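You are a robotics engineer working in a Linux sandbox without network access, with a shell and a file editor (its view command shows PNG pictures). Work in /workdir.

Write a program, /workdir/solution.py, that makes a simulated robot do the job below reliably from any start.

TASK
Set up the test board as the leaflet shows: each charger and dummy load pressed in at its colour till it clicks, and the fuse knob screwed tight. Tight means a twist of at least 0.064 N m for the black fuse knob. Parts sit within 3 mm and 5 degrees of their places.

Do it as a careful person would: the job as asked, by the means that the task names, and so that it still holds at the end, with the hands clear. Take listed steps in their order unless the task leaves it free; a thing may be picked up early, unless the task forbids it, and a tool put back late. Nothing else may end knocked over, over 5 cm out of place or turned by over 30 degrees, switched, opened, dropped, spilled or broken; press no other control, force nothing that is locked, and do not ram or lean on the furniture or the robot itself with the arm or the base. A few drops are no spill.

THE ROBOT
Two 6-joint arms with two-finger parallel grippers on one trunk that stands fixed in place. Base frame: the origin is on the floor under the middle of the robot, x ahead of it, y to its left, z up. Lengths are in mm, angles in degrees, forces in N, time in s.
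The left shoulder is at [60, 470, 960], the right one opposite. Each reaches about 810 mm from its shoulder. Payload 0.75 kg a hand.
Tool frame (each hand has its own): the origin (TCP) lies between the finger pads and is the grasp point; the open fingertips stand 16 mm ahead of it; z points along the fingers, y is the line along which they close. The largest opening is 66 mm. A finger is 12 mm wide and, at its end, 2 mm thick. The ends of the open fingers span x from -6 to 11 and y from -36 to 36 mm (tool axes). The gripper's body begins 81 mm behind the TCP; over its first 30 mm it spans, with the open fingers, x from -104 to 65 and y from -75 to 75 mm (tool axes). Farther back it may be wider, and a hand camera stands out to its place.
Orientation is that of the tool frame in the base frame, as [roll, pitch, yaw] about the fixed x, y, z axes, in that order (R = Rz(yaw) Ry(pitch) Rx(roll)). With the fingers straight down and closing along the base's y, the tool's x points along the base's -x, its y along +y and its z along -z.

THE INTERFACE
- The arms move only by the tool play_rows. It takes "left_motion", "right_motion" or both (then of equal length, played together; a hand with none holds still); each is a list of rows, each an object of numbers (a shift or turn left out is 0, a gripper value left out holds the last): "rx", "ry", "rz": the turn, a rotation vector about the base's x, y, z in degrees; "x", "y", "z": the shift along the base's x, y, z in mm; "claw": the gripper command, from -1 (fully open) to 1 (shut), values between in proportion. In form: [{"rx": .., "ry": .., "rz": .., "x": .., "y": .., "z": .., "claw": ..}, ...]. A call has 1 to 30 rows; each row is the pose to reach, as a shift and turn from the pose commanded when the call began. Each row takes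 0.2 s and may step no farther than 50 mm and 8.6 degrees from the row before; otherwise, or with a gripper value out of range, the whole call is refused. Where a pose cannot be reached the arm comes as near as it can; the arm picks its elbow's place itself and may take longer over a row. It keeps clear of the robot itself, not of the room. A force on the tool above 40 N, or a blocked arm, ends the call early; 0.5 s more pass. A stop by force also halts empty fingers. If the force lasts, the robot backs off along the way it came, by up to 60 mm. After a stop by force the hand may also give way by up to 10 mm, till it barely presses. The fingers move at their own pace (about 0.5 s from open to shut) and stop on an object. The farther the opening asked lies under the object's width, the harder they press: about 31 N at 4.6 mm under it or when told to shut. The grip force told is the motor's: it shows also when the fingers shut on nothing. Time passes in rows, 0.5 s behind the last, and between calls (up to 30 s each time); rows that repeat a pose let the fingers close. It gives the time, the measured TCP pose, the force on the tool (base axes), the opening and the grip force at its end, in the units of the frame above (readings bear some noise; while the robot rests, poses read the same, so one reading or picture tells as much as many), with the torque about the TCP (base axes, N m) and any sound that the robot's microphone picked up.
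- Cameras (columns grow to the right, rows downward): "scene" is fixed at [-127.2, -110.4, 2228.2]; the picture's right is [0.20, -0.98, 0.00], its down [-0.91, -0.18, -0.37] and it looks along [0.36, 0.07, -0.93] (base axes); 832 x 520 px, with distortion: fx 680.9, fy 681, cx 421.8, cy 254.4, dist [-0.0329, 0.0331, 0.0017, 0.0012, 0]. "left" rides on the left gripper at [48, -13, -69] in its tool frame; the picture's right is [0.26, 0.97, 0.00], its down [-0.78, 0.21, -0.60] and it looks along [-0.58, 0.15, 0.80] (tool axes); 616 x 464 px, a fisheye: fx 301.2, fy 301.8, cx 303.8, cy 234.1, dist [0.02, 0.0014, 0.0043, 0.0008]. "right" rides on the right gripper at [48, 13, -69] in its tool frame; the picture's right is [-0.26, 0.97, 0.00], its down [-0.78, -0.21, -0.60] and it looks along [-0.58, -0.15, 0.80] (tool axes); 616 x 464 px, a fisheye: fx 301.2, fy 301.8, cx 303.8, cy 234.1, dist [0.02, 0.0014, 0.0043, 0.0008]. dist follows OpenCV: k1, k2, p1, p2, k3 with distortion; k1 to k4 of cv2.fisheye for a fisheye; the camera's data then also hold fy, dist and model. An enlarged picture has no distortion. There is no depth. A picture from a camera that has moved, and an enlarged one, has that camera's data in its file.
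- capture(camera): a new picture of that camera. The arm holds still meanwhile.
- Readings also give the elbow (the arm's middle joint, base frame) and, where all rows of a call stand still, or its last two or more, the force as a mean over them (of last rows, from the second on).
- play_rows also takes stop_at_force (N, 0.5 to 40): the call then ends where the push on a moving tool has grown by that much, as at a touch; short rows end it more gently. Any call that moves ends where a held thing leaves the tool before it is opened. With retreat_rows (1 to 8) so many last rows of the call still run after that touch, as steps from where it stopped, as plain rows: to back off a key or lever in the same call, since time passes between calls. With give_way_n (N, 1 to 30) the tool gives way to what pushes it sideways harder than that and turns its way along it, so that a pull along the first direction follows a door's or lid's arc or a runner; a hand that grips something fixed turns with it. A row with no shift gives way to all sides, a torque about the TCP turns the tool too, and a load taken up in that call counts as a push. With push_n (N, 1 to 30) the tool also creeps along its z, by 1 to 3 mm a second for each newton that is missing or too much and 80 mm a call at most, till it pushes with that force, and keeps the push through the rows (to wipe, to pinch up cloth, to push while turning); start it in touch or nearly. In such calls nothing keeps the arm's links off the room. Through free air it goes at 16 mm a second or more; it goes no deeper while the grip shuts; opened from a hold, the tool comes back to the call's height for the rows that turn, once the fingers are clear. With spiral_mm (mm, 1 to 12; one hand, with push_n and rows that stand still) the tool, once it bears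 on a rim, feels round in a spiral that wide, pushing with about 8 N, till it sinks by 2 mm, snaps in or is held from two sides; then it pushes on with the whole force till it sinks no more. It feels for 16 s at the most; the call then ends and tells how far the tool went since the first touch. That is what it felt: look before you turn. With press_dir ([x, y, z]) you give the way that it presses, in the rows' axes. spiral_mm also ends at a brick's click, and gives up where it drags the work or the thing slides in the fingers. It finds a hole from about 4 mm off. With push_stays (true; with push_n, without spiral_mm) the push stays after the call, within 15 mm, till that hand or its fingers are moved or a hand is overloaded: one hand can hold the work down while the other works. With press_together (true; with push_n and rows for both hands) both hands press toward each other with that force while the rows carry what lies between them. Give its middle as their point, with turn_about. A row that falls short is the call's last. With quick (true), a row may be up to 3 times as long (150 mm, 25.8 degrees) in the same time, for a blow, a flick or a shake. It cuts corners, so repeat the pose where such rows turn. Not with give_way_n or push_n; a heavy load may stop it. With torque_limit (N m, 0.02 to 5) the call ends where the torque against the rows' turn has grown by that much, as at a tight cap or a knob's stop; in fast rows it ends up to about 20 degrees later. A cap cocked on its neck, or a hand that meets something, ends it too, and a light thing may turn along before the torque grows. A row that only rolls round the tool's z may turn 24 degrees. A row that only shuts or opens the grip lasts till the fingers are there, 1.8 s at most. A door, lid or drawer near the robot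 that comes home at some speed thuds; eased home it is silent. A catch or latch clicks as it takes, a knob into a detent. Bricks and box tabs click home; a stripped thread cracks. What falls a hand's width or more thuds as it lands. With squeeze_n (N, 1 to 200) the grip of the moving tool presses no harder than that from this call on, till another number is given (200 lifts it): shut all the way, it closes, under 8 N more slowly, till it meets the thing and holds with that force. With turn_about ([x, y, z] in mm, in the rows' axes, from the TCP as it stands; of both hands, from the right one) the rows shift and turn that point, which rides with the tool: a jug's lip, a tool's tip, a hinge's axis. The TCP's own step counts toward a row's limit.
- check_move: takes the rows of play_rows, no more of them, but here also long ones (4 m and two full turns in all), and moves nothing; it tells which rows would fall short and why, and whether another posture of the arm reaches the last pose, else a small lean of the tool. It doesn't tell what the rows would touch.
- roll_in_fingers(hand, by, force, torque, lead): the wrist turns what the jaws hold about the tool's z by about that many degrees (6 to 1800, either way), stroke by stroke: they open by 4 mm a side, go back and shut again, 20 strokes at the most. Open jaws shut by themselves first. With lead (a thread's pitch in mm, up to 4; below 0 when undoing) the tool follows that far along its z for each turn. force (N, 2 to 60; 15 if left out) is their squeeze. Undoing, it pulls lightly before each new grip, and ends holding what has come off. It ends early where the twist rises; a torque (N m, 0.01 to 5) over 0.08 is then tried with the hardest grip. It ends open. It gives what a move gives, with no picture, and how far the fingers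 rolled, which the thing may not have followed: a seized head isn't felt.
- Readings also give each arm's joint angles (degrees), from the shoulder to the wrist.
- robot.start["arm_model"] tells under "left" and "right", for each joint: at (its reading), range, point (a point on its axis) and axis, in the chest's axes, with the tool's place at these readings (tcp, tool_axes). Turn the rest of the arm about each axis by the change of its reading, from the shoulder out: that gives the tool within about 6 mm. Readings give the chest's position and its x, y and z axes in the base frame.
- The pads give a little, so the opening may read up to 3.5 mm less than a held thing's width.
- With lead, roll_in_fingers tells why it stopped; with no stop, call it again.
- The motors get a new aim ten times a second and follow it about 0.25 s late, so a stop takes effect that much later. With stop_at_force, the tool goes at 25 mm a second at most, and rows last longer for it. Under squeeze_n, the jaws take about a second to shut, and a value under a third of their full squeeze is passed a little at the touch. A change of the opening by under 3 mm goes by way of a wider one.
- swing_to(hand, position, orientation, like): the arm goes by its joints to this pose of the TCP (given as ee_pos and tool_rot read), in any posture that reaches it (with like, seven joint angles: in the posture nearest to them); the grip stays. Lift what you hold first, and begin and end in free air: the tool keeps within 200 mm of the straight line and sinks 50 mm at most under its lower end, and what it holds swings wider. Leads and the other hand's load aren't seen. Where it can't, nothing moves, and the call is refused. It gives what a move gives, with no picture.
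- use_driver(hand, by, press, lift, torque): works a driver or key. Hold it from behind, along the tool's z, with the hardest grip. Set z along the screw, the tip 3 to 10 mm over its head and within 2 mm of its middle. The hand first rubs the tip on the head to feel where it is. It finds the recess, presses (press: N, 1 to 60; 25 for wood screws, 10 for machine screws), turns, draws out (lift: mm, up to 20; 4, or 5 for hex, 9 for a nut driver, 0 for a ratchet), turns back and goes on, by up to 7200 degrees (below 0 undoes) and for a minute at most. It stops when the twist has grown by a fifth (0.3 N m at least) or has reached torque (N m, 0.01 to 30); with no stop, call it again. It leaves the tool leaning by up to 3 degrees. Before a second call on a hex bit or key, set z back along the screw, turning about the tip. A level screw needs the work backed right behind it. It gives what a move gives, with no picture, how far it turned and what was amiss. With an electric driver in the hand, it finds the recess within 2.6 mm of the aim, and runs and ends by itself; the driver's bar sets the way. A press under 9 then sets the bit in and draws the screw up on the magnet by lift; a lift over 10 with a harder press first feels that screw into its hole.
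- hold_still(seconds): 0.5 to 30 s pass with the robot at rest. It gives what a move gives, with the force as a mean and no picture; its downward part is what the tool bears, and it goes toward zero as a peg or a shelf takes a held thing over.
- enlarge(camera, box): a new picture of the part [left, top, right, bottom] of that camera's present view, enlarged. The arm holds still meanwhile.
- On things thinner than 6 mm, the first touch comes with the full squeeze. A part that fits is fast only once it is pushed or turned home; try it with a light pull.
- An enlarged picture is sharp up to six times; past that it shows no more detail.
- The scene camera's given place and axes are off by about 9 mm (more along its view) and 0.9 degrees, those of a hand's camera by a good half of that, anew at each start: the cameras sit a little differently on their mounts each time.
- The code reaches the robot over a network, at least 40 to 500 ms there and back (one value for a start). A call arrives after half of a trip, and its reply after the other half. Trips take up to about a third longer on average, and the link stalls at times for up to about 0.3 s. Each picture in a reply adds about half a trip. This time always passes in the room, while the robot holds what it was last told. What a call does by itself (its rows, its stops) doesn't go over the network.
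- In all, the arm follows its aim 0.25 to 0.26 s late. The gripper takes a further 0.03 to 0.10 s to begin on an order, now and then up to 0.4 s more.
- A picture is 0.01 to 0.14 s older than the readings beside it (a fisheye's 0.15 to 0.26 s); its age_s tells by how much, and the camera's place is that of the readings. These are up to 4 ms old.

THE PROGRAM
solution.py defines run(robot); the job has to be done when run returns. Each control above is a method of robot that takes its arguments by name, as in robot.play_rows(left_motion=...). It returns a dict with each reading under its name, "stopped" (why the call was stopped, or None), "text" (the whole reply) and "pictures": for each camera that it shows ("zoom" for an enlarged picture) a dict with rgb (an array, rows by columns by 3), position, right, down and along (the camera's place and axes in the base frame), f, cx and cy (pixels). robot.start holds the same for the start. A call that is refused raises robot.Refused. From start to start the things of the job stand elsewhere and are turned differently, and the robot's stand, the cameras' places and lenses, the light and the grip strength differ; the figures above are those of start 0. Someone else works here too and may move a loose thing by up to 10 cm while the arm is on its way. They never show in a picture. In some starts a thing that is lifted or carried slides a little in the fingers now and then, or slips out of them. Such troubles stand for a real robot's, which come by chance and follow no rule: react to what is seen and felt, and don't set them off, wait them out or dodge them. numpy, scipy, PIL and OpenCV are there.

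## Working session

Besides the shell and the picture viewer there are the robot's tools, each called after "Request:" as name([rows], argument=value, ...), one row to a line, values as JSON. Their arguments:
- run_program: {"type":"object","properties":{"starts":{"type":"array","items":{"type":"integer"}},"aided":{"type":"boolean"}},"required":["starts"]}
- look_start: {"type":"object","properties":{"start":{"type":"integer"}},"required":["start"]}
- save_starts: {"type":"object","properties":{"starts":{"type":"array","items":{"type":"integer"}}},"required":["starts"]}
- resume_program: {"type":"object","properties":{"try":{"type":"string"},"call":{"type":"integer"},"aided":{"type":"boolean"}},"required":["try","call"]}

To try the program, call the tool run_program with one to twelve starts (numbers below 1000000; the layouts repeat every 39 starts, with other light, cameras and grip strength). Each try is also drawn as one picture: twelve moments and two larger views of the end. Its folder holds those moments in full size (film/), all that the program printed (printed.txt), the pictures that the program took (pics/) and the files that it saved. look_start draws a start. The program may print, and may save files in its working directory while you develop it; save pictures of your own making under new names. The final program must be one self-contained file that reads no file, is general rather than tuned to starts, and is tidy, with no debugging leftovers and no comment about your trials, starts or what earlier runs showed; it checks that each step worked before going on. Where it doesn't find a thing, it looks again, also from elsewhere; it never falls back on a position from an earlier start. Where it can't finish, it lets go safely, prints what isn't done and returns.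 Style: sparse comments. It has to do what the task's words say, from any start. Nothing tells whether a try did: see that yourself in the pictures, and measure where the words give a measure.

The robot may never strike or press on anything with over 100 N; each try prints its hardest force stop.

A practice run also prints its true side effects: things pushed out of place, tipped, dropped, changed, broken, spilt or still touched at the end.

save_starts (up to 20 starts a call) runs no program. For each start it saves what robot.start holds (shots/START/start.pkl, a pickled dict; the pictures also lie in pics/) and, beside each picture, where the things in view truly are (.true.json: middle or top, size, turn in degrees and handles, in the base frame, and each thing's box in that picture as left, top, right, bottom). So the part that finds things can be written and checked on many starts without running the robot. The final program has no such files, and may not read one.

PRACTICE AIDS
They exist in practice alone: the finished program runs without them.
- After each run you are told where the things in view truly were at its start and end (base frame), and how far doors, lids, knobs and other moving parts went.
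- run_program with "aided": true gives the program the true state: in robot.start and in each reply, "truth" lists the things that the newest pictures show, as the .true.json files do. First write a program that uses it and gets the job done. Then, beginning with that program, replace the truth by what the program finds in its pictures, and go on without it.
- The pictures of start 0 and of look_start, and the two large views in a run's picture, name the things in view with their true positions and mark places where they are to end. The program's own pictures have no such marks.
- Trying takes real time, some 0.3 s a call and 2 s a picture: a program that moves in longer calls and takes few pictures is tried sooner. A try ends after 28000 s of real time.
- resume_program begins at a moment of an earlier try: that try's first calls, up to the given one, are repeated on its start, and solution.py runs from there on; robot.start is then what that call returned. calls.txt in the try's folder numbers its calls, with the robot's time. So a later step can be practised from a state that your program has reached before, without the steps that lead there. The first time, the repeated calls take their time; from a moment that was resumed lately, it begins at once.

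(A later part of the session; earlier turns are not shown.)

```bash
cd /workdir/dev; cat src/j_job.py
```

```text
# ---------------------------------------------------------------- the job

PATIENCE = 8                    # failures allowed for each part
MOST_TOWS = 8
FUSE_LENGTH = 11.0              # of the knob's stem, up to its thread
THREAD = 4.0                    # how far the knob sinks as it is screwed in
FULL_TURN = 720                 # the degrees that this takes at least
TIGHT = 0.075                   # N m over the twist of the free-running knob; 0.064 is asked for
KNOB_SQUEEZE = 12               # so light that the fingers slip on the knob once it is well tight
PUSHES = {CHARGER: (13, 25), LOAD: (9, 21), KNOB: (4, 4)}       # N, at least and at most
FINGERTIP = np.array([5.0, 0, 16.5])


class Job(Surveyor):
    def __init__(self, robot):
        super().__init__(robot)
        self.tows, self.placed_for, self.current = 0, None, None
        self.screwed, self.twists, self.tight = 0, [], False

    # The board

    def haul(self, arm, handle, route):
        """Draws the gripped board along a route, leading the soft joints by as much force as it proves to need."""
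        bench = self.bench
        hold, extra, stride, clicks = inv(bench.board) @ arm.tool, -Z * 3, 10, arm.clicks
        for _ in range(len(route) // 2 + 8):
            here = apply(bench.board, handle)
            length = min(stride, norm(route[-1] - here))
            if length < 6:
                return
            ahead = route[norm(route - here).argmin():]
            way = unit(next((point for point in ahead[1:] if norm(point - here) > stride), route[-1]) - here)
            boards = towed(bench.board, handle, here + np.linspace(0, length, int(length / 5) + 2)[:, None] * way)
            path, commands = arm.joints(boards @ hold), []
            for q, board in zip(path, boards):
                strain = arm.strain(towing_force(board, handle, way) + extra, apply(board @ hold, PAD), q)
                commands.append(q + strain + arm.lead(q, np.clip(10 * unit(path[-1] - path[0]) + strain / 2, -1, 1)))
            ramp = np.linspace(arm.command, commands[0], int(np.abs(commands[0] - arm.command).max() / 1.5) + 2)[1:]
            stopped, pad = arm.play(list(ramp) + commands[1:] + commands[-1:]), apply(arm.tool, PAD)
            miss = (apply(boards[-1] @ hold, PAD) - pad) * (1, 1, 0)
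            bench.set_board(towed(bench.board, handle, here + way * length - miss))
            trace('haul', place_of(bench.board), miss, extra, arm.command - arm.q, arm.width)
            if stopped or not 31 < arm.width < 40:
                raise Trouble("the board does not follow")
            if arm.clicks < clicks:
                return
            give = arm.jacobian(arm.q, pad)[:2] @ np.array([arm.strain(axis, pad) for axis in (X, Y)]).T
            extra[:2] = np.clip(extra[:2] + 0.7 * np.linalg.solve(give + 0.5 * np.eye(2), miss[:2]), -10, 10)
            stride = 40 if miss @ way < 0.6 * length else 10

    def reseat(self, arm, back):
        """Presses the gripped charger down and back upright, since towing pries it up a little."""
        arm.relax()
        self.press(arm, apply(arm.tool, PAD), (18, 26), arm.clicks + self.unlatched(), 0.5 * back - Z)

    def place_board(self, parts):
        """Tows the board by a mounted charger, if need be, to where the arms can do the work on these parts."""
        while self.tows < MOST_TOWS and any(part.colour in HANDLES for part in self.bench.mounted()):
            tow = Placing(self.bench, self.arms, parts).search(self.random)
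            if tow is None:
                return
            arm, tool, width = tow.arm, self.bench.board @ tow.hold, 2 * CHARGER.half[0]
            trace('tow', tow.cost, tow.part.name, arm.side, len(tow.route), tow.route[0], tow.route[-1], tow.hold[2, 2])
            self.tows += 1
            try:
                self.travel(arm, arm.joints(shifted(tool, Z * 70)), width + GAPS[1] + 2)
                self.take(arm, tow.part, tool, width + GAPS[1] + 2, [width])
                try:
                    self.haul(arm, SOCKETS[tow.part.colour], tow.route)
                    self.reseat(arm, unit(tow.route[-2] - tow.route[-1]))
                finally:
                    arm.let_go(width + GAPS[1] + 2)
            except Trouble as trouble:
                print("Towing failed:", trouble)
                self.recover()
            trace('expected', place_of(self.bench.board))
            self.find_board()
            trace('found', place_of(self.bench.board))

    # Taking and laying down

    def take(self, arm, part, tool, opening, widths):
        """Lowers the fingers from above a tool pose and closes them on the part, which should be of a width between these."""
        above = shifted(tool, Z * 32)
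        arm.move(shifted(tool, Z * max(arm.tool[2, 3] - tool[2, 3] - 4, 44)), width=opening)
        arm.move(above, 10)
        arm.settle(above, within=(1.2, 3))
        arm.move(shifted(tool, Z * 2), 6)
        miss = arm.settle(tool, tries=5)
        if miss > 2.8:
            raise Trouble("the fingers did not get down around the " + part.name)
        arm.grip(0)
        trace('gripped', part.name, arm.side, miss, arm.width, widths, arm.q)
        if not min(widths) - 4.5 < arm.width < max(widths) + 2:
            arm.grip(opening)
            raise Trouble("the fingers did not close on the " + part.name)

    def fetch(self, part, plan):
        """Looks from above the grasp and takes the part; returns the plan used, or None if the part has been moved."""
        bench, arm, grasps = self.bench, plan.arm, self.bench.grasps[part.kind]
        back = plan.tool[:3, 2] * (-1, -1, 0)
        shifts = np.array([Z * rise + back * away for rise in (50, 70, 95, 125) for away in (0, 35, 70, 110)])
        looks = np.array([shifted(plan.tool, shift) for shift in shifts])
        clear = (Relief(bench.heights(), (4,), 6).room(looks, hand_points(OPEN)) > 0) & (arm.slack(looks) > 0)
        merit = arm.sight(looks, apply(part.T, shell(part.kind.low - 6, part.kind.high + 6, 8))) + 2 * clear - norm(shifts) / 600
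        self.travel(arm, arm.joints(looks[merit.argmax()]), OPEN)
        before = part.T
        bench.refine(arm.look(apply(part.T, corners(part.kind.low + part.kind.tip - 22, part.kind.high + 22))), part)
        trace('refined', part.name, part.sure, gap(before, part.T))
        if not part.sure:
            raise Trouble("the " + part.name + " is no longer where it was")
        planned, plan = plan, Planner(bench, [arm], part, plan.tool).best(arm, plan.onward, plan.stopover)
        if plan.merit == -np.inf or np.any(np.array(gap(plan.tool, planned.tool)) > (20, 30)):
            return None
        bench.misses.setdefault((part, arm), np.zeros(len(grasps.lean)))[plan.grasp] += 1
        part.sure, part.leads = False, [part.T]
        self.take(arm, part, plan.tool, plan.opening, (grasps.width[plan.grasp], grasps.span[plan.grasp]))
        trace('plan', grasps.lean[plan.grasp], plan.merit, plan.stopover is not None)
        astray = inv(arm.tool) @ plan.tool
        astray = turned(pose((apply(astray, PAD) - PAD) * (1, 0, 1)), rotvec(astray[:3, :3]) * Y, PAD)
        arm.part, arm.held, arm.span, part.held = part, astray @ grasps.held[plan.grasp], round(arm.width + 1), True
        arm.lift()
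        return plan

    def check_grip(self, arm):
        if arm.width < arm.span - 6:
            raise Trouble("the " + arm.part.name + " has slipped out")

    def look_at_held(self, arm, more):
        """Finds how the part sits between the fingers, in a picture that also shows some more points."""
        part = arm.part
        view = arm.look(np.vstack([apply(arm.tool @ arm.held, corners(part.kind.low + part.kind.tip - 6, part.kind.high + 6)), more]))
        self.check_grip(arm)
        fit = fit_held(view, part, arm.tool, arm.held)
        trace('held', part.name, fit.share, fit.count, (inv(arm.tool) @ fit.T - arm.held)[:3, 3], rotvec((inv(arm.tool) @ fit.T)[:3, :3] @ arm.held[:3, :3].T))
        if fit.share > 0.45:
            arm.held = inv(arm.tool) @ fit.T
        for piece in (part.kind.body, part.kind.stem_box):
            view.hide(apply(arm.tool @ arm.held, piece), 5)
        return view

    def release(self, arm, opening):
        part, arm.part = arm.part, None
        part.T = arm.tool @ arm.held
        part.held, part.leads = False, [part.T]
        arm.let_go(opening)

    def lay_down(self, arm, stopover=None):
        part = arm.part
        planner = Planner(self.bench, [], part)
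        choices = [[stopover]] * (stopover is not None) + [list(planner.stopovers(self.random, 80, up)) for up in (False, True)]
        target = next(filter(None, (planner.target(arm, poses) for poses in choices)), None)
        if target is None:
            raise Trouble("there is no place to lay down the " + part.name)
        rest, opening = target
        tool = rest @ inv(arm.held)
        self.travel(arm, arm.joints(shifted(tool, Z * 45)))
        self.look_at_held(arm, rest[None, :3, 3])
        tool = (planner.target(arm, [rest]) or (tool @ arm.held,))[0] @ inv(arm.held)
        lowest = min(apply(tool @ arm.held, part.kind.hull)[:, 2].min(), apply(tool, hand_points(arm.span))[:, 2].min())
        arm.move(shifted(tool, Z * (TABLE + 10 - lowest)), 10)
        arm.move(shifted(tool, Z * (TABLE + 0.5 - lowest)), 4)
        self.release(arm, opening)
        self.bench.misses = {key: misses for key, misses in self.bench.misses.items() if key[0] is not part}

    # Mounting

    def find_seat(self, view, part):
        """Where the part's seat is, as seen in a close view."""
        bench = self.bench
        base = next((other for other in bench.parts if other.kind is CHARGER and other.colour == part.colour), None)
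        for other in bench.mounted():
            if other is not base:
                view.hide(apply(other.T, other.kind.body), 8)
        if part.kind is LOAD:
            guesses = base.T, align(view, base, [base.T], 8)[0][1]
            fit = max((fit_part(view, base, T, False, sigma=(4, 4, 0.8, 0.5, 0.5, 1)) for T in guesses), key=Fit.merit)
            board = fit.T @ inv(base.T) @ bench.board
        else:
            fit = max((fit_board(view, bench.board, rough, sigma=(4, 4, 0.8, 0.4, 0.4, 0.6)) for rough in (False, True)), key=Fit.merit)
            board = fit.T
        trace('seat', fit.share, fit.count, (board @ part.seat - bench.board @ part.seat)[:3, 3], rotvec(board[:3, :3] @ bench.board[:3, :3].T))
        if fit.share < 0.55 or fit.count < 25 or gap(board @ part.seat, bench.board @ part.seat)[0] > 9:
            self.find_board()
            raise Trouble("the seat of the " + part.name + " was not where it should be")
        return board @ part.seat

    def unlatched(self):
        """How many mounted plugs have come loose: each one clicks as it takes and pops as it gives way."""
        return sum(part.kind is not KNOB for part in self.bench.mounted()) - sum(arm.clicks for arm in self.arms)

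    def press(self, arm, point, forces, clicks, way=-Z):
        """Presses with the least of the forces, then harder till the arm has heard so many clicks in all; tells whether it has."""
        base, ramp = arm.command.copy(), list(np.arange(0, forces[0], 2.5)[1:])
        for force in range(forces[0], forces[1] + 1, 4):
            if arm.play([base + arm.strain(way * f, point) for f in ramp + [force] * 3]) or arm.clicks >= clicks:
                break
            ramp = []
        trace('pressed', force, arm.clicks >= clicks)
        return arm.clicks >= clicks

    def vantage(self, arm, entry, seat):
        """A tool pose over the entry from which the held part doesn't hide its seat."""
        marks = apply(seat, rectangle((0, 0, 0), (18, 12), 0, 6)[:, :3])
        shifts = np.array(list(itertools.product((0, -30, 30), (0, -20, 20, -40, 40), (25, 45, 70)))) @ self.bench.board[:3, :3].T
        ways = np.array([[shifted(entry, Z * 22 + (shift - Z * 22) * share) for shift in shifts] for share in (1, 0.66, 0.33)])
        clear = (Relief(self.bench.heights(), (2,), 5).room(ways, arm.outline(arm.width)) > 0) & (arm.slack(ways) > 0)
        return ways[0, np.argmax(np.minimum(arm.sight(ways[0], marks, arm.width), 0.7) - norm(shifts) / 160 + 2 * clear.all(0))]

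    def plug_in(self, arm, seat, entry):
        """Leads the held part's stem into its hole and presses the part home."""
        part, kind, clicks = arm.part, arm.part.kind, arm.clicks
        sweep = arm.jacobian(arm.q, seat[:3, 3])[:3, 1]
        glide, depth = sweep / sweep[2], kind.stem - THREAD * (kind is KNOB)
        hover = shifted(entry, glide * 4.5 + self.random.normal(0, 0.25 * min(part.failures, 3), 3) * (1, 1, 0))

        def tip():
            return apply(inv(seat) @ arm.tool @ arm.held, kind.tip)

        def enter(level):
            """Passes a rim by a turn of the shoulder alone, so that no other joint's friction can spoil the aim."""
            miss = arm.settle(shifted(hover, -Z * level), apply(arm.held, kind.tip), (0.5, 2.2), 1.3, 12, glide)
            trace('hover', miss, tip(), arm.q)
            arm.go([arm.q + np.eye(6)[1] * (tip()[2] + level + 3) / -sweep[2] * share for share in (0.3, 0.6, 1)], learn=False)
            trace('in', tip())

        def sink(level):
            arm.go(arm.straight(shifted(arm.tool, -Z * (tip()[2] + level)), 3), learn=False)
            trace('down', level, tip())

        above = shifted(hover, Z * 17)
        arm.go(np.vstack([arm.straight(above, 12), arm.straight(shifted(hover, Z), 5, above)]))
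        enter(0)
        sink(min(depth, 8))
        if tip()[2] > -3 and (kind is not LOAD or norm(tip()[:2]) > 3):
            raise Trouble("the " + part.name + " did not find its hole")
        if kind is KNOB:
            enter(FUSE_LENGTH)
        if kind is not LOAD:
            sink(depth)
        clicked = self.press(arm, seat[:3, 3], PUSHES[kind], clicks + 1)
        trace('home', clicked, tip())
        self.check_grip(arm)
        if not (tip()[2] < 2.5 - depth if kind is KNOB else clicked):
            raise Trouble("the " + part.name + " did not go home")

    def insert(self, arm):
        """Puts the held part into its seat, or lays it down if it can't get there as it is held."""
        part, kind = arm.part, arm.part.kind
        planner, seat, looked = Planner(self.bench, [], part), self.bench.board @ part.seat, None
        for _ in range(3):
            target = planner.target(arm, [seat])
            if target is None:
                return self.lay_down(arm)
            seat, opening = target
            entry = shifted(seat, Z * kind.stem) @ inv(arm.held)
            if looked is not None and np.all(np.array(gap(entry, looked)) < (12, 9)):
                break
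            self.travel(arm, arm.joints(self.vantage(arm, entry, seat)))
            seat, looked = self.find_seat(self.look_at_held(arm, apply(seat, corners((-45, -45, 0), (45, 45, 0)))), part), entry
        else:
            raise Trouble("the " + part.name + " keeps shifting between the fingers")

        self.plug_in(arm, seat, entry)
        part.done = part.sure = part.sunk = True
        try:
            self.release(arm, opening)
        finally:
            part.T = self.bench.board @ part.seat

    def press_home(self, part):
        """Presses on the top of a mounted part that may have come loose."""
        top, relief = apply(part.T, Z * part.kind.height), Relief(self.bench.heights([part]), above=4)
        tools = np.array([pose(top - R @ FINGERTIP, R) for R in itertools.starmap(
            tool_axes, itertools.product(range(0, 360, 20), range(0, 50, 8), (0, 180)))])
        merits = np.array([rate(arm, tools, np.array(-8), relief)[0] + 6 * -tools[:, 2, 2] for arm in self.arms])
        if merits.max() == -np.inf:
            raise Trouble("the " + part.name + " is out of reach")
        arm, tool = self.arms[merits.max(1).argmax()], tools[merits.max(0).argmax()]
        tool = shifted(tool, Z * (top[2] - apply(tool, hand_points(0))[:, 2].min()))
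        self.travel(arm, arm.joints(shifted(tool, Z * 40)), 0)
        arm.move(shifted(tool, Z * 8), 8)
        arm.settle(shifted(tool, Z * 6), FINGERTIP)
        arm.move(tool, 3, learn=False)
        self.press(arm, top, (13, 21), arm.clicks + self.unlatched())
        arm.move(shifted(tool, Z * 50), 10, learn=False)

    def tighten(self, knob):
        """Screws the knob in by strokes of the wrist alone, till the fingers slip on it."""
        turns = np.arange(42, -43, -6)
        tools = self.bench.board @ screwing_tools(turns)
        options = []
        for arm in self.arms:
            runs = ndimage.label((arm.slack(tools) > 1.5) & (arm.slack(pose(Z * 50) @ tools) > 0))[0]
            options += [(min(np.sum(runs == k), 10), arm.slack(tools[runs == k]).mean(), arm, runs == k) for k in range(1, runs.max() + 1)]
        count, _, arm, chosen = max(options + [(0, 0, None, None)], key=lambda option: option[:2])
        if count < 4:
            self.placed_for = None
            raise Trouble("the knob is out of reach")
        tool, stroke = tools[chosen][0], np.ptp(turns[chosen])
        self.travel(arm, arm.joints(shifted(tools[chosen][chosen.sum() // 2], Z * 55)), OPEN)
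        view = arm.look(apply(knob.T, corners((-40, -40, 0), (40, 40, 18))))
        for other in self.bench.mounted():
            if other is not knob:
                view.hide(apply(other.T, other.kind.body), 8)
        fit = max((fit_part(view, knob, shifted(knob.T, Z * rise), False, sigma=(2, 2, 2, 1, 1, 1)) for rise in (0, THREAD)), key=Fit.merit)
        trace('knob', fit.share, fit.count, (fit.T - knob.T)[:3, 3], stroke, arm.side)
        if fit.share < 0.4 or norm((fit.T - knob.T)[:2, 3]) > 5:
            self.find_board()
            raise Trouble("the knob was not seen in its holder")
        tool = shifted(tool, (fit.T - knob.T)[:3, 3] * (1, 1, 0))
        arm.move(shifted(tool, Z * 50), width=38)
        arm.move(shifted(tool, Z * 24), 8)
        arm.settle(shifted(tool, Z * 22), Z * 10, (1, 3))
        arm.move(shifted(tool, Z), 6)
        if arm.settle(tool, Z * 10, (0.7, 1.5), 1.2) > 3:
            raise Trouble("the fingers did not get down around the knob")
        base, roll = arm.command.copy(), np.eye(6)[5]
        try:
            for _ in range(max(FULL_TURN - self.screwed, 0) // stroke + 14):
                turn = stroke if self.screwed + stroke < FULL_TURN else min(stroke, 30)
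                start = base + roll * (stroke - turn) / 2
                steps = [(arm.command, 36), (start, 36), (start, 36), (start, 0), (start, 0)] + [(start + roll * turn, 0)] * 2
                if arm.play(*zip(*steps), squeeze_n=KNOB_SQUEEZE + 4 * (self.screwed > 1.4 * FULL_TURN)) or arm.width < 21:
                    break
                self.screwed += turn
                self.twists.append((self.screwed, -arm.torque @ arm.tool[:3, 2]))
                trace('stroke', self.screwed, arm.width, self.twists[-1][1], (arm.command - arm.q)[5], arm.tool[:3, 3] - tool[:3, 3])
                free, late = ([twist for turned_by, twist in self.twists if (turned_by > FULL_TURN) == after] for after in (False, True))
                self.tight = len(late) >= 4 and np.mean(late[-4:]) > np.median(free) + TIGHT
                if self.tight:
                    break
        finally:
            arm.grip(38, squeeze_n=200)
        arm.lift()
        if not self.tight:
            raise Trouble("the knob did not get tight")

    # The order of the work

    def check_mounted(self):
        """Looks whether the plugs are still in their seats; any that is missed in several views is to be mounted again."""
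        bench, view = self.bench, self.find_board()
        doubtful = [part for part in bench.mounted()[::-1] if part.kind is not KNOB and not bench.shows(view, part)]
        for part in doubtful:
            points = apply(part.T, corners(part.kind.low - 30, part.kind.high + 30))
            if not any(bench.shows(self.overlook(self.nearest(part.T[:3, 3]), points, (far, far + 80), 950), part) for far in (220, 300)):
                print("The", part.name, "has left its seat.")
                part.done, part.sure, part.leads = False, False, []
                self.arms[0].clicks += min(self.unlatched(), 0)

    def secure(self):
        """Presses the plugs home again, beginning with those nearest to the hand that was last at work."""
        hand = max(self.arms, key=lambda arm: norm(arm.q - PARKED)).tool[:3, 3]
        self.check_mounted()
        tops = {part.colour: part for part in self.bench.mounted() if part.kind is not KNOB}
        for part in sorted(tops.values(), key=lambda part: norm(part.T[:3, 3] - hand)):
            if self.unlatched() > 0:
                self.press_home(part)
        self.arms[0].clicks += self.unlatched()

    def recover(self):
        """Brings the hands up into free air after something went wrong."""
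        for arm in self.arms:
            part = arm.part
            if part is not None:
                arm.grip(0)
                part.T = arm.tool @ arm.held
                if arm.width < arm.span - 6:
                    arm.part, part.held, part.sure, part.leads = None, False, False, []
                    part.T[2, 3] = TABLE
            if arm.tool[2, 3] < 900:
                start = arm.tool
                for rise in (12, 30, 55):
                    arm.follow(arm.straight(shifted(start, Z * rise), 8), learn=False)

    def advance(self, parts):
        """Takes the next step with one of the parts."""
        bench = self.bench
        for arm in self.arms:
            if arm.part is not None:
                self.current = arm.part
                return self.insert(arm) if arm.part.failures % 4 < 3 else self.lay_down(arm)
        waiting = [part for part in bench.parts if not part.done and part.failures < PATIENCE]
        for self.current in sorted(waiting, key=lambda part: 0 if part.T is None else -part.T[1, 3]):
            self.find(self.current)
        self.current = max(parts, key=lambda part: -part.failures)
        stage = parts[0].kind, [part for part in bench.parts[:5] if part.done and part.colour in HANDLES]
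        if self.placed_for != stage:
            self.placed_for = stage
            self.place_board(waiting)
        planners = [Planner(bench, self.arms, part) for part in parts]
        plans = [planner.direct() for planner in planners]
        if max(plan.merit for plan in plans) < 3:
            plans = [max(plan, planner.indirect(self.random), key=lambda p: p.merit - 16 * (p.stopover is not None))
                     for plan, planner in zip(plans, planners)]
        plan, self.current = max(zip(plans, parts), key=lambda pair: pair[0].merit - 3 * pair[1].failures + HANDLES.get(pair[1].colour, 0) * (pair[1].kind is CHARGER))
        if plan.merit == -np.inf:
            self.placed_for, bench.clutter, bench.ground = None, max(bench.clutter - 35, 35), None
            bench.grasps[self.current.kind] = Grasps(self.current.kind, self.random)
            raise Trouble("there is no way to mount the " + self.current.name)
        plan = self.fetch(self.current, plan)
        if plan is None:
            self.current.failures += 0.3
        elif plan.stopover is None:
            self.insert(plan.arm)
        else:
            self.current.failures += 0.5
            self.lay_down(plan.arm, plan.stopover)

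    def pending(self):
        """The parts of the leaflet's earliest step that isn't finished."""
        parts = self.bench.parts
        ready = [part for part in parts if not part.done and part.failures < PATIENCE and
                 (part.kind is not LOAD or parts[COLOURS.index(part.colour)].done)]
        return [part for part in ready if part.kind is ready[0].kind]

    def work(self):
        knob, prepared, checked, setbacks = self.bench.parts[-1], False, [], 0
        for _ in range(150):
            self.current = None
            try:
                if not prepared:
                    self.prepare()
                    prepared = True
                elif self.unlatched() > 0 and not any(arm.part for arm in self.arms):
                    self.secure()
                elif self.pending():
                    self.advance(self.pending())
                elif knob.done and not self.tight and knob.failures < PATIENCE:
                    self.current = knob
                    if self.placed_for is None:
                        self.place_board([])
                    self.tighten(knob)
                elif checked != self.bench.mounted():
                    checked = self.bench.mounted()
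                    self.check_mounted()
                else:
                    return
            except Trouble as trouble:
                print("Trying again:", trouble)
                if self.current is not None:
                    self.current.failures += 1
                elif (setbacks := setbacks + 1) > PATIENCE:
                    return
                self.recover()

    def finish(self):
        """Lays down what is still held, takes the hands away and tells how the job stands."""
        for arm in sorted(self.arms, key=lambda arm: arm.part is None):
            for _ in range(3):
                try:
                    if arm.part is not None:
                        self.lay_down(arm)
                    if norm(arm.q - PARKED) > 8:
                        self.park(arm)
                except Trouble:
                    self.recover()
        undone = ["the " + part.name + " is not mounted" for part in self.bench.parts if not part.done]
        undone += ["the knob is not tight"] * (not self.tight)
        print("Not done: " + ", ".join(undone) if undone else "The board is set up.")


def run(robot):
    job = Job(robot)
    try:
        job.work()
    finally:
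        job.finish()
```

```bash
cd /workdir/dev; cat src/a_geom.py src/b_view.py src/d_board.py
```

```text
"""Sets up the charger test board: chargers first, then dummy loads, then the fuse knob."""
import copy
import itertools
from dataclasses import dataclass

import cv2
import numpy as np
from scipy import ndimage
from scipy.optimize import least_squares
from scipy.spatial.transform import Rotation

X, Y, Z = np.eye(3)
TABLE = 750.0
COLOURS = ("red", "white", "blue", "yellow", "green")
SIDES = {"left": 1, "right": -1}


class Trouble(Exception):
    """A step did not work and may be tried again."""


# ---------------------------------------------------------------- geometry

def rot(vector):
    return Rotation.from_rotvec(np.radians(vector)).as_matrix()


def rotvec(R):
    return np.degrees(Rotation.from_matrix(R).as_rotvec())


def pose(p=(0, 0, 0), R=np.eye(3)):
    T = np.eye(4)
    T[:3, :3], T[:3, 3] = R, p
    return T


def flat_pose(x, y, z, yaw):
    return pose((x, y, z), rot(Z * yaw))


def inv(T):
    return pose(-T[:3, :3].T @ T[:3, 3], T[:3, :3].T)


def apply(T, points):
    return np.asarray(points, float) @ T[:3, :3].T + T[:3, 3]


def shifted(T, shift):
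    return pose(T[:3, 3] + shift, T[:3, :3])


def turned(T, vector, about):
    R = rot(vector)
    return pose(about + R @ (T[:3, 3] - about), R @ T[:3, :3])


def norm(v):
    return np.linalg.norm(v, axis=-1)


def unit(v):
    return v / np.maximum(norm(v), 1e-9)[..., None]


def heading(v):
    return np.degrees(np.arctan2(v[..., 1], v[..., 0]))


def wrap(angle):
    return (angle + 180) % 360 - 180


def angle_between(a, b):
    return np.degrees(np.arccos(np.clip(unit(a) @ unit(b), -1, 1)))


def turn_onto(a, b):
    """The smallest rotation vector that takes direction a to b."""
    return unit(np.cross(a, b)) * angle_between(a, b)


def gap(A, B):
    """Distance and angle between two poses."""
    return norm(A[:3, 3] - B[:3, 3]), 2 * np.degrees(np.arcsin(min(np.linalg.norm(A[:3, :3] - B[:3, :3]) / 8 ** 0.5, 1)))


def corners(low, high):
    return np.array(list(itertools.product(*zip(low, high))), float)


# ---------------------------------------------------------------- pictures and edge fitting

class View:
    """A picture with its camera; T takes camera coordinates to the base frame."""

    def __init__(self, picture, T=None, white=None):
        self.rgb = np.ascontiguousarray(picture["rgb"])
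        self.size = np.array(self.rgb.shape[1::-1])
        self.f = np.array([picture["f"], picture.get("fy", picture["f"])], float)
        self.centre = np.array([picture["cx"], picture["cy"]], float)
        self.dist = None if picture.get("dist") is None else np.array(picture["dist"])
        self.fisheye = picture.get("model") == "fisheye"
        axes = np.array([picture["right"], picture["down"], picture["along"]]).T
        self.T = pose(picture["position"], Rotation.from_matrix(axes).as_matrix()) if T is None else T
        self.white, self.blurred, self.masks = white, {}, None
        self.hidden = np.zeros(self.rgb.shape[:2], np.uint8)

    @property
    def eye(self):
        return self.T[:3, 3]

    def project(self, points):
        c = (np.asarray(points, float) - self.eye) @ self.T[:3, :3]
        xy = c[..., :2] / np.maximum(c[..., 2:], 1.0)
        if self.dist is not None:
            k, r = self.dist, np.maximum(norm(xy), 1e-9)[..., None]
            if self.fisheye:
                t = np.arctan(r)
                xy = xy / r * t * (1 + k[0] * t ** 2 + k[1] * t ** 4 + k[2] * t ** 6 + k[3] * t ** 8)
            else:
                r = np.minimum(r, 1.2)
                xy = xy * (1 + k[0] * r ** 2 + k[1] * r ** 4 + 2 * (xy @ k[[3, 2]])[..., None]) + r ** 2 * k[[3, 2]]
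        return xy * self.f + self.centre

    def ray(self, pixel):
        """The direction of a pixel of an enlarged picture."""
        return unit(self.T[:3, :3] @ np.append((np.asarray(pixel) - self.centre) / self.f, 1))

    def on_level(self, pixel, z):
        ray = self.ray(pixel)
        return self.eye + ray * (z - self.eye[2]) / ray[2]

    def scale(self, point):
        """Pixels per millimetre at a point."""
        return self.f[0] / max((point - self.eye) @ self.T[:3, 2], 10)

    def inside(self, pixels, margin=2):
        return np.all((pixels >= margin) & (pixels <= self.size - 1 - margin), axis=-1)

    def image(self, sigma):
        if sigma not in self.blurred:
            self.blurred[sigma] = cv2.GaussianBlur(self.rgb.astype(np.float32), (0, 0), sigma)
        return self.blurred[sigma]

    def material(self, name):
        if self.masks is None:
            self.masks = colour_maps(self.image(1.0), self.white)
        return self.masks[name]

    def stencil(self, name):
        """The same view, showing nothing but one material."""
        other = copy.copy(self)
        other.rgb, other.blurred = np.dstack([cv2.medianBlur(self.material(name) * np.uint8(100), 3)] * 3), {}
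        return other

    def unhidden(self):
        other = copy.copy(self)
        other.hidden = np.zeros_like(self.hidden)
        return other

    def outline(self, points):
        return cv2.convexHull(np.clip(self.project(points), -3e4, 3e4).astype(np.float32))[:, 0]

    def mask(self, points):
        """The pixels covered by the convex hull of the points."""
        out, points = np.zeros_like(self.hidden), points[(points - self.eye) @ self.T[:3, 2] > 4]
        if len(points) > 2:
            cv2.fillConvexPoly(out, np.round(self.outline(points) * 8).astype(np.int32), 1, shift=3)
        return out

    def hide(self, points, grow=3):
        self.hidden = self.hidden | cv2.dilate(self.mask(points), disc(grow))

    def free(self, pixels):
        index = np.clip(np.round(pixels).astype(int), 0, self.size - 1)
        return self.inside(pixels) & (self.hidden[index[..., 1], index[..., 0]] == 0)


def disc(radius):
    steps = np.arange(-int(radius), int(radius) + 1)
    return (np.hypot(*np.meshgrid(steps, steps)) <= radius + 0.45).astype(np.uint8)


def sample(image, pixels):
    pixels = np.asarray(pixels, np.float32)
    return cv2.remap(image, pixels[..., 0], pixels[..., 1], cv2.INTER_LINEAR, borderMode=cv2.BORDER_REPLICATE)


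# An edge is an array of rows: point, tangent, sense, group. Seen from outside, the sense is
# +1 where the left of the tangent is brighter, -1 where it is darker, and 0 where either may be.

def edge(points, tangents, sense=0, group=0):
    points = np.asarray(points, float)
    rest = np.broadcast_to([sense, group], (len(points), 2))
    return np.hstack([points, unit(np.broadcast_to(tangents, points.shape).astype(float)), rest])


def line(a, b, step, sense=0, group=0):
    a, b = np.array(a, float), np.array(b, float)
    n = max(2, int(norm(b - a) / step))
    return edge(a + (np.arange(n)[:, None] + 0.5) / n * (b - a), b - a, sense, group)


def circle(centre, radius, n, sense=0, group=0):
    t = np.arange(n) * 2 * np.pi / n
    out = np.stack([np.cos(t), np.sin(t), 0 * t], 1)
    return edge(np.array(centre) + radius * out, np.cross(Z, out), sense, group)


def rectangle(centre, half, corner, step, sense=0, group=0):
    ends = np.array(centre) + np.array([(-1, -1, 0), (1, -1, 0), (1, 1, 0), (-1, 1, 0)]) * (*half, 0)
    return np.vstack([line(a + unit(b - a) * corner, b - unit(b - a) * corner, step, sense, group)
                      for a, b in zip(ends, np.roll(ends, -1, 0))])


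def measure(view, edges, T, reach):
    """Looks across each edge point for the nearest strong step in the picture."""
    points = apply(T, edges[:, :3])
    pixels = view.project(points)
    along = view.project(points + 0.1 * edges[:, 3:6] @ T[:3, :3].T) - pixels
    normals = unit(along)[:, ::-1] * (1, -1)
    seen = view.free(pixels) & (norm(along) > 1e-3) & ((points - view.eye) @ view.T[:3, 2] > 10)
    edges, pixels, normals, along = edges[seen], pixels[seen], normals[seen], unit(along[seen])
    if len(edges) < 3:
        return edges[:0], pixels[:0], normals[:0], np.zeros(0)
    offsets = np.arange(-np.ceil(reach) - 2, np.ceil(reach) + 3)
    across = pixels[:, None] + offsets[:, None] * normals[:, None]
    image = view.image(0.8 if reach < 6 else 1.5)
    profile = sum(sample(image, across + k * along[:, None]) for k in (-1.5, 0, 1.5)) / 3
    step = (profile[:, 2:] - profile[:, :-2]) / 2
    size = norm(step)
    size = np.where(edges[:, 6:7] * step.sum(2) < 0, 0, size) * view.free(across[:, 1:-1])
    offsets = offsets[1:-1]
    peaks = (size[:, 1:-1] >= size[:, :-2]) & (size[:, 1:-1] > size[:, 2:])
    merit = peaks * np.sqrt(size[:, 1:-1]) * np.exp(-0.5 * (offsets[1:-1] / reach) ** 2)
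    i, k = np.arange(len(edges)), merit.argmax(1) + 1
    before, top, after = size[i, k - 1], size[i, k], size[i, k + 1]
    offset = offsets[k] + np.clip(0.5 * (before - after) / np.minimum(before - 2 * top + after, -1e-6), -1, 1)
    strength = np.where(merit.max(1) > 0, top, 0)
    return edges, pixels + offset[:, None] * normals, normals, strength


class Fit:
    """A pose found in pictures, with the share of edge points that agree with it."""

    def __init__(self, T, hits):
        self.T, self.hits = T, hits
        self.count = int(hits.sum())
        self.share = self.count / max(len(hits), 1)

    def merit(self):
        return self.count * self.share

    def support(self):
        return 1.5 * self.count - 0.5 * len(self.hits)


def fit_edges(views, model, T, reaches=(12, 8, 5, 3, 2, 2), sigma=(20, 20, 20, 10, 10, 10), prior=None, axes=np.eye(3)):
    """Moves the model's pose till its edges lie on those of the pictures.

    model(eye) gives the edges seen from a point of the model's frame. sigma tells how far the pose
    may differ from the prior, as shifts along and turns about the given axes."""
    prior = T if prior is None else prior
    basis = np.kron(np.eye(2), axes.T) / np.array(sigma, float)[:, None]
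    for reach in reaches:
        found = [measure(v, model(apply(inv(T), v.eye)), T, reach) for v in views]
        strength = np.concatenate([m[3] for m in found])
        trust = np.clip((strength - 0.8) / 3, 0, 1)
        if len(trust) < 6:
            return Fit(T, np.zeros(1, bool))
        for width in (1.2, 0.8, 0.6):
            J, miss = [], []
            for view, (edges, targets, normals, _) in zip(views, found):
                points = apply(T, edges[:, :3])
                pixels = view.project(points)
                slope = np.stack([((view.project(points + 0.05 * a) - pixels) * normals).sum(1) for a in np.eye(3)], 1) / 0.05
                J.append(np.hstack([slope, np.radians(np.cross(points - T[:3, 3], slope))]))
                miss.append(((targets - pixels) * normals).sum(1))
            J, miss = np.vstack(J), np.concatenate(miss)
            weight = trust * np.clip(1 - (miss / (width * reach + 0.4)) ** 2, 0, 1) ** 2 / (0.7 + 0.3 * reach) ** 2
            back = np.r_[prior[:3, 3] - T[:3, 3], rotvec(prior[:3, :3] @ T[:3, :3].T)]
            H = J.T @ (J * weight[:, None]) + basis.T @ basis
            step = np.linalg.solve(H, J.T @ (weight * miss) + basis.T @ basis @ back)
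            T = pose(T[:3, 3] + step[:3], rot(step[3:]) @ T[:3, :3])
    return Fit(T, (np.abs(miss - J @ step) < 1.3) & (trust > 0.15))


# ---------------------------------------------------------------- colours

def tints(rgb):
    """Warmth, coolness and lightness as logarithms, so that shade changes only the last."""
    logs = np.log(rgb + 3.0)
    return np.stack([logs[..., 0] - logs[..., 1], logs[..., 2] - logs[..., 1], logs[..., 1]], -1)


def guess_white(rgb):
    """How white would look in a picture, judged from the wood of the bench."""
    t = tints(rgb.reshape(-1, 3))
    wood = t[(t[:, 0] > 0.15) & (t[:, 0] < 0.6) & (t[:, 1] < -0.7) & (t[:, 2] > 3.3)]
    warm, _, light = np.median(wood, 0) if len(wood) > 1500 else (0.3, 0, 4.4)
    return np.array([warm - 0.45, 0.12, light + 0.55])


def colour_maps(rgb, white):
    """Masks of the materials on the bench."""
    warm, cool, light = np.moveaxis(tints(rgb) - (guess_white(rgb) if white is None else white), -1, 0)
    neutral = (np.abs(warm) < 0.3) & (cool > -0.16) & (cool < 0.35)
    return {"red": (warm > 0.8) & (cool > -0.6),
            "green": (warm < -0.12) & (cool < -0.25),
            "blue": (warm < 0.5) & (cool > np.where(warm < -0.25, 0.3, 0.4)),
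            "yellow": (warm < 0.32) & (warm > -0.05) & (cool < -0.72),
            "white": neutral & (light > np.where(cool - warm < 0.16, -1.05, -0.4)),
            "grey": neutral & (cool - warm >= 0.16) & (light > -1.5) & (light <= -0.4),
            "black": (light < -1.15) & (np.abs(warm) < 0.35) & (cool > -0.4) & (cool < 0.4),
            "bench": (warm >= 0.32) & (warm < 0.8) & (cool < -0.72),
            "block": (warm > 0.1) & (warm < 0.4) & (cool > -0.55) & (cool < -0.16) & (light > -1.3)}


class TopView:
    """A view laid flat on a level, as a grid over the base frame's x (rows) and y (columns)."""

    def __init__(self, view, z, low, high, cell):
        self.low, self.cell = np.array(low, float), cell
        x, y = np.meshgrid(*(np.arange(a, b, cell) for a, b in zip(low, high)), indexing="ij")
        self.points = np.stack([x, y, 0 * x + z], -1)
        pixels = view.project(self.points)
        self.seen = view.free(pixels) & ((self.points - view.eye) @ view.T[:3, 2] > 10)
        self.rgb = sample(view.image(0.6), pixels)
        self.maps = {name: m & self.seen for name, m in colour_maps(self.rgb, view.white).items()}

    def matches(self, paint, radius, yaws, keep):
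        """The best places (x, y, yaw) for a flat pattern; paint(x, y) gives each material's weights."""
        n = int(radius / self.cell)
        x, y = np.meshgrid(*[np.arange(-n, n + 1) * self.cell] * 2, indexing="ij")
        scores = []
        for c, s in zip(np.cos(np.radians(yaws)), np.sin(np.radians(yaws))):
            pattern = paint(c * x + s * y, c * y - s * x)
            scores.append(sum(cv2.filter2D(self.maps[name].astype(np.float32), -1, weights.astype(np.float32),
                                           borderType=cv2.BORDER_CONSTANT) for name, weights in pattern.items()))
        scores, found = np.array(scores), []
        for _ in range(keep):
            k, i, j = np.unravel_index(scores.argmax(), scores.shape)
            found.append((np.r_[self.points[i, j, :2], yaws[k]], scores[k, i, j]))
            m = int(25 / self.cell)
            scores[np.abs(wrap(yaws - yaws[k])) < 15, max(i - m, 0):i + m, max(j - m, 0):j + m] = -1
        return found


# ---------------------------------------------------------------- the board

BOARD_HALF, BOARD_TOP = np.array([189.8, 55.0]), TABLE + 45
SOCKETS = {colour: np.array([-150.0 + 60 * i, 10, 0]) for i, colour in enumerate(COLOURS)}
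FUSE = np.array([153.0, 10, 0])
BOARD_BOX = corners((*-BOARD_HALF, -45), (*BOARD_HALF, 0))
BOARD_EDGES = np.vstack(
    [rectangle((0, 0, 0), BOARD_HALF, 3, 6), circle(FUSE - 0.1, 15.8, 30, -1) * (1, 1, 0, 1, 1, 1, 1, 1)]
    + [part for s in SOCKETS.values() for part in (
        rectangle(s - 0.11 * Y, (24.26, 20.3), 6, 3, 1), rectangle(s - 36.13 * Y, (24.49, 7.5), 2.5, 3),
        circle(s - 9.5 * X, 3.15, 10, -1), circle(s + 9.5 * X, 3.15, 10, -1))])


def board_pose(place):
    place = np.asarray(place, float)
    T = np.zeros(place.shape[:-1] + (4, 4))
    T[..., :3, :3], T[..., :2, 3], T[..., 2:, 3] = spin(2, place[..., 2]), place[..., :2], (BOARD_TOP, 1)
    return T


def place_of(T):
    return np.r_[T[:2, 3], heading(T[:3, 0])]


def paint_board(x, y):
    pattern = {c: (np.abs(x - s[0]) < 24) & (np.abs(y + 26) < 7.5) for c, s in SOCKETS.items()}
    pattern["white"] = pattern["white"] | np.any([(np.abs(x - s[0]) < 24) & (np.abs(y - 10) < 20) for s in SOCKETS.values()], 0)
    pattern["grey"] = (np.abs(x) < BOARD_HALF[0]) & (np.abs(y) < BOARD_HALF[1]) & ~np.any(list(pattern.values()), 0)
    return {name: m / m.sum() * (0.25 if name in ("white", "grey") else 0.125) for name, m in pattern.items()}


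def fit_board(view, T, rough=False, **options):
    reaches = (30, 20, 12, 8, 5, 3, 2, 2) if rough else (8, 5, 3, 2, 2)
    return fit_edges([view], lambda eye: BOARD_EDGES, T, reaches, **options)


def white_of(view, T):
    """How white looks in a view, taken from the plates of the sockets."""
    pixels = view.project(apply(T, np.vstack([rectangle(s, (21, 17), 3, 6)[:, :3] for s in SOCKETS.values()])))
    return np.median(tints(sample(view.image(1.0), pixels[view.free(pixels)][None])[0]), 0)


def search_board(view, near=None, **options):
    """The best fit of the board anywhere on the bench, or around a place where it should be."""
    if near is None:
        top, yaws = TopView(view, BOARD_TOP, (100, -500), (950, 600), 4.0), np.arange(0, 360, 4.0)
    else:
        top, yaws = TopView(view, BOARD_TOP, near[:2] - 320, near[:2] + 320, 4.0), near[2] + np.arange(-42, 43, 3.0)
    fits = [fit_board(view, board_pose(place), True, **options) for place, _ in top.matches(paint_board, 200, yaws, 3)]
    return max(fits, key=Fit.merit)


def calibrate(arms, sightings, place):
    """Fits the arms' errors to sightings (view, board in the camera's frame); returns the board's place."""
    def misses(x):
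        B, out = board_pose(place + x[:3]), [x[:3] / (20, 20, 1.2)]
        for arm, own in zip(arms, x[3:].reshape(-1, 14)):
            out.append(own / (2, 0.5, 0.5, 3, 3, 3, 5, 5, 5, 0.4, 0.4, 0.4, 0.6, 0.6))
            arm.offset, arm.mount = own[:6], pose(own[6:9], rot(own[9:12]))
            arm.stand = turned(np.eye(4), np.r_[own[12:], 0], shoulder(arm.side))
        for view, seen in sightings:
            found = view.arm.tool_at(view.q) @ view.told @ view.arm.mount @ seen
            out.append(np.r_[(found[:3, 3] - B[:3, 3]) / 0.3, rotvec(found[:3, :3] @ B[:3, :3].T) / 0.1])
        return np.concatenate(out)
    best = least_squares(misses, np.zeros(3 + 14 * len(arms)), loss="soft_l1", f_scale=2.0).x
    misses(best)
    return place + best[:3]
```

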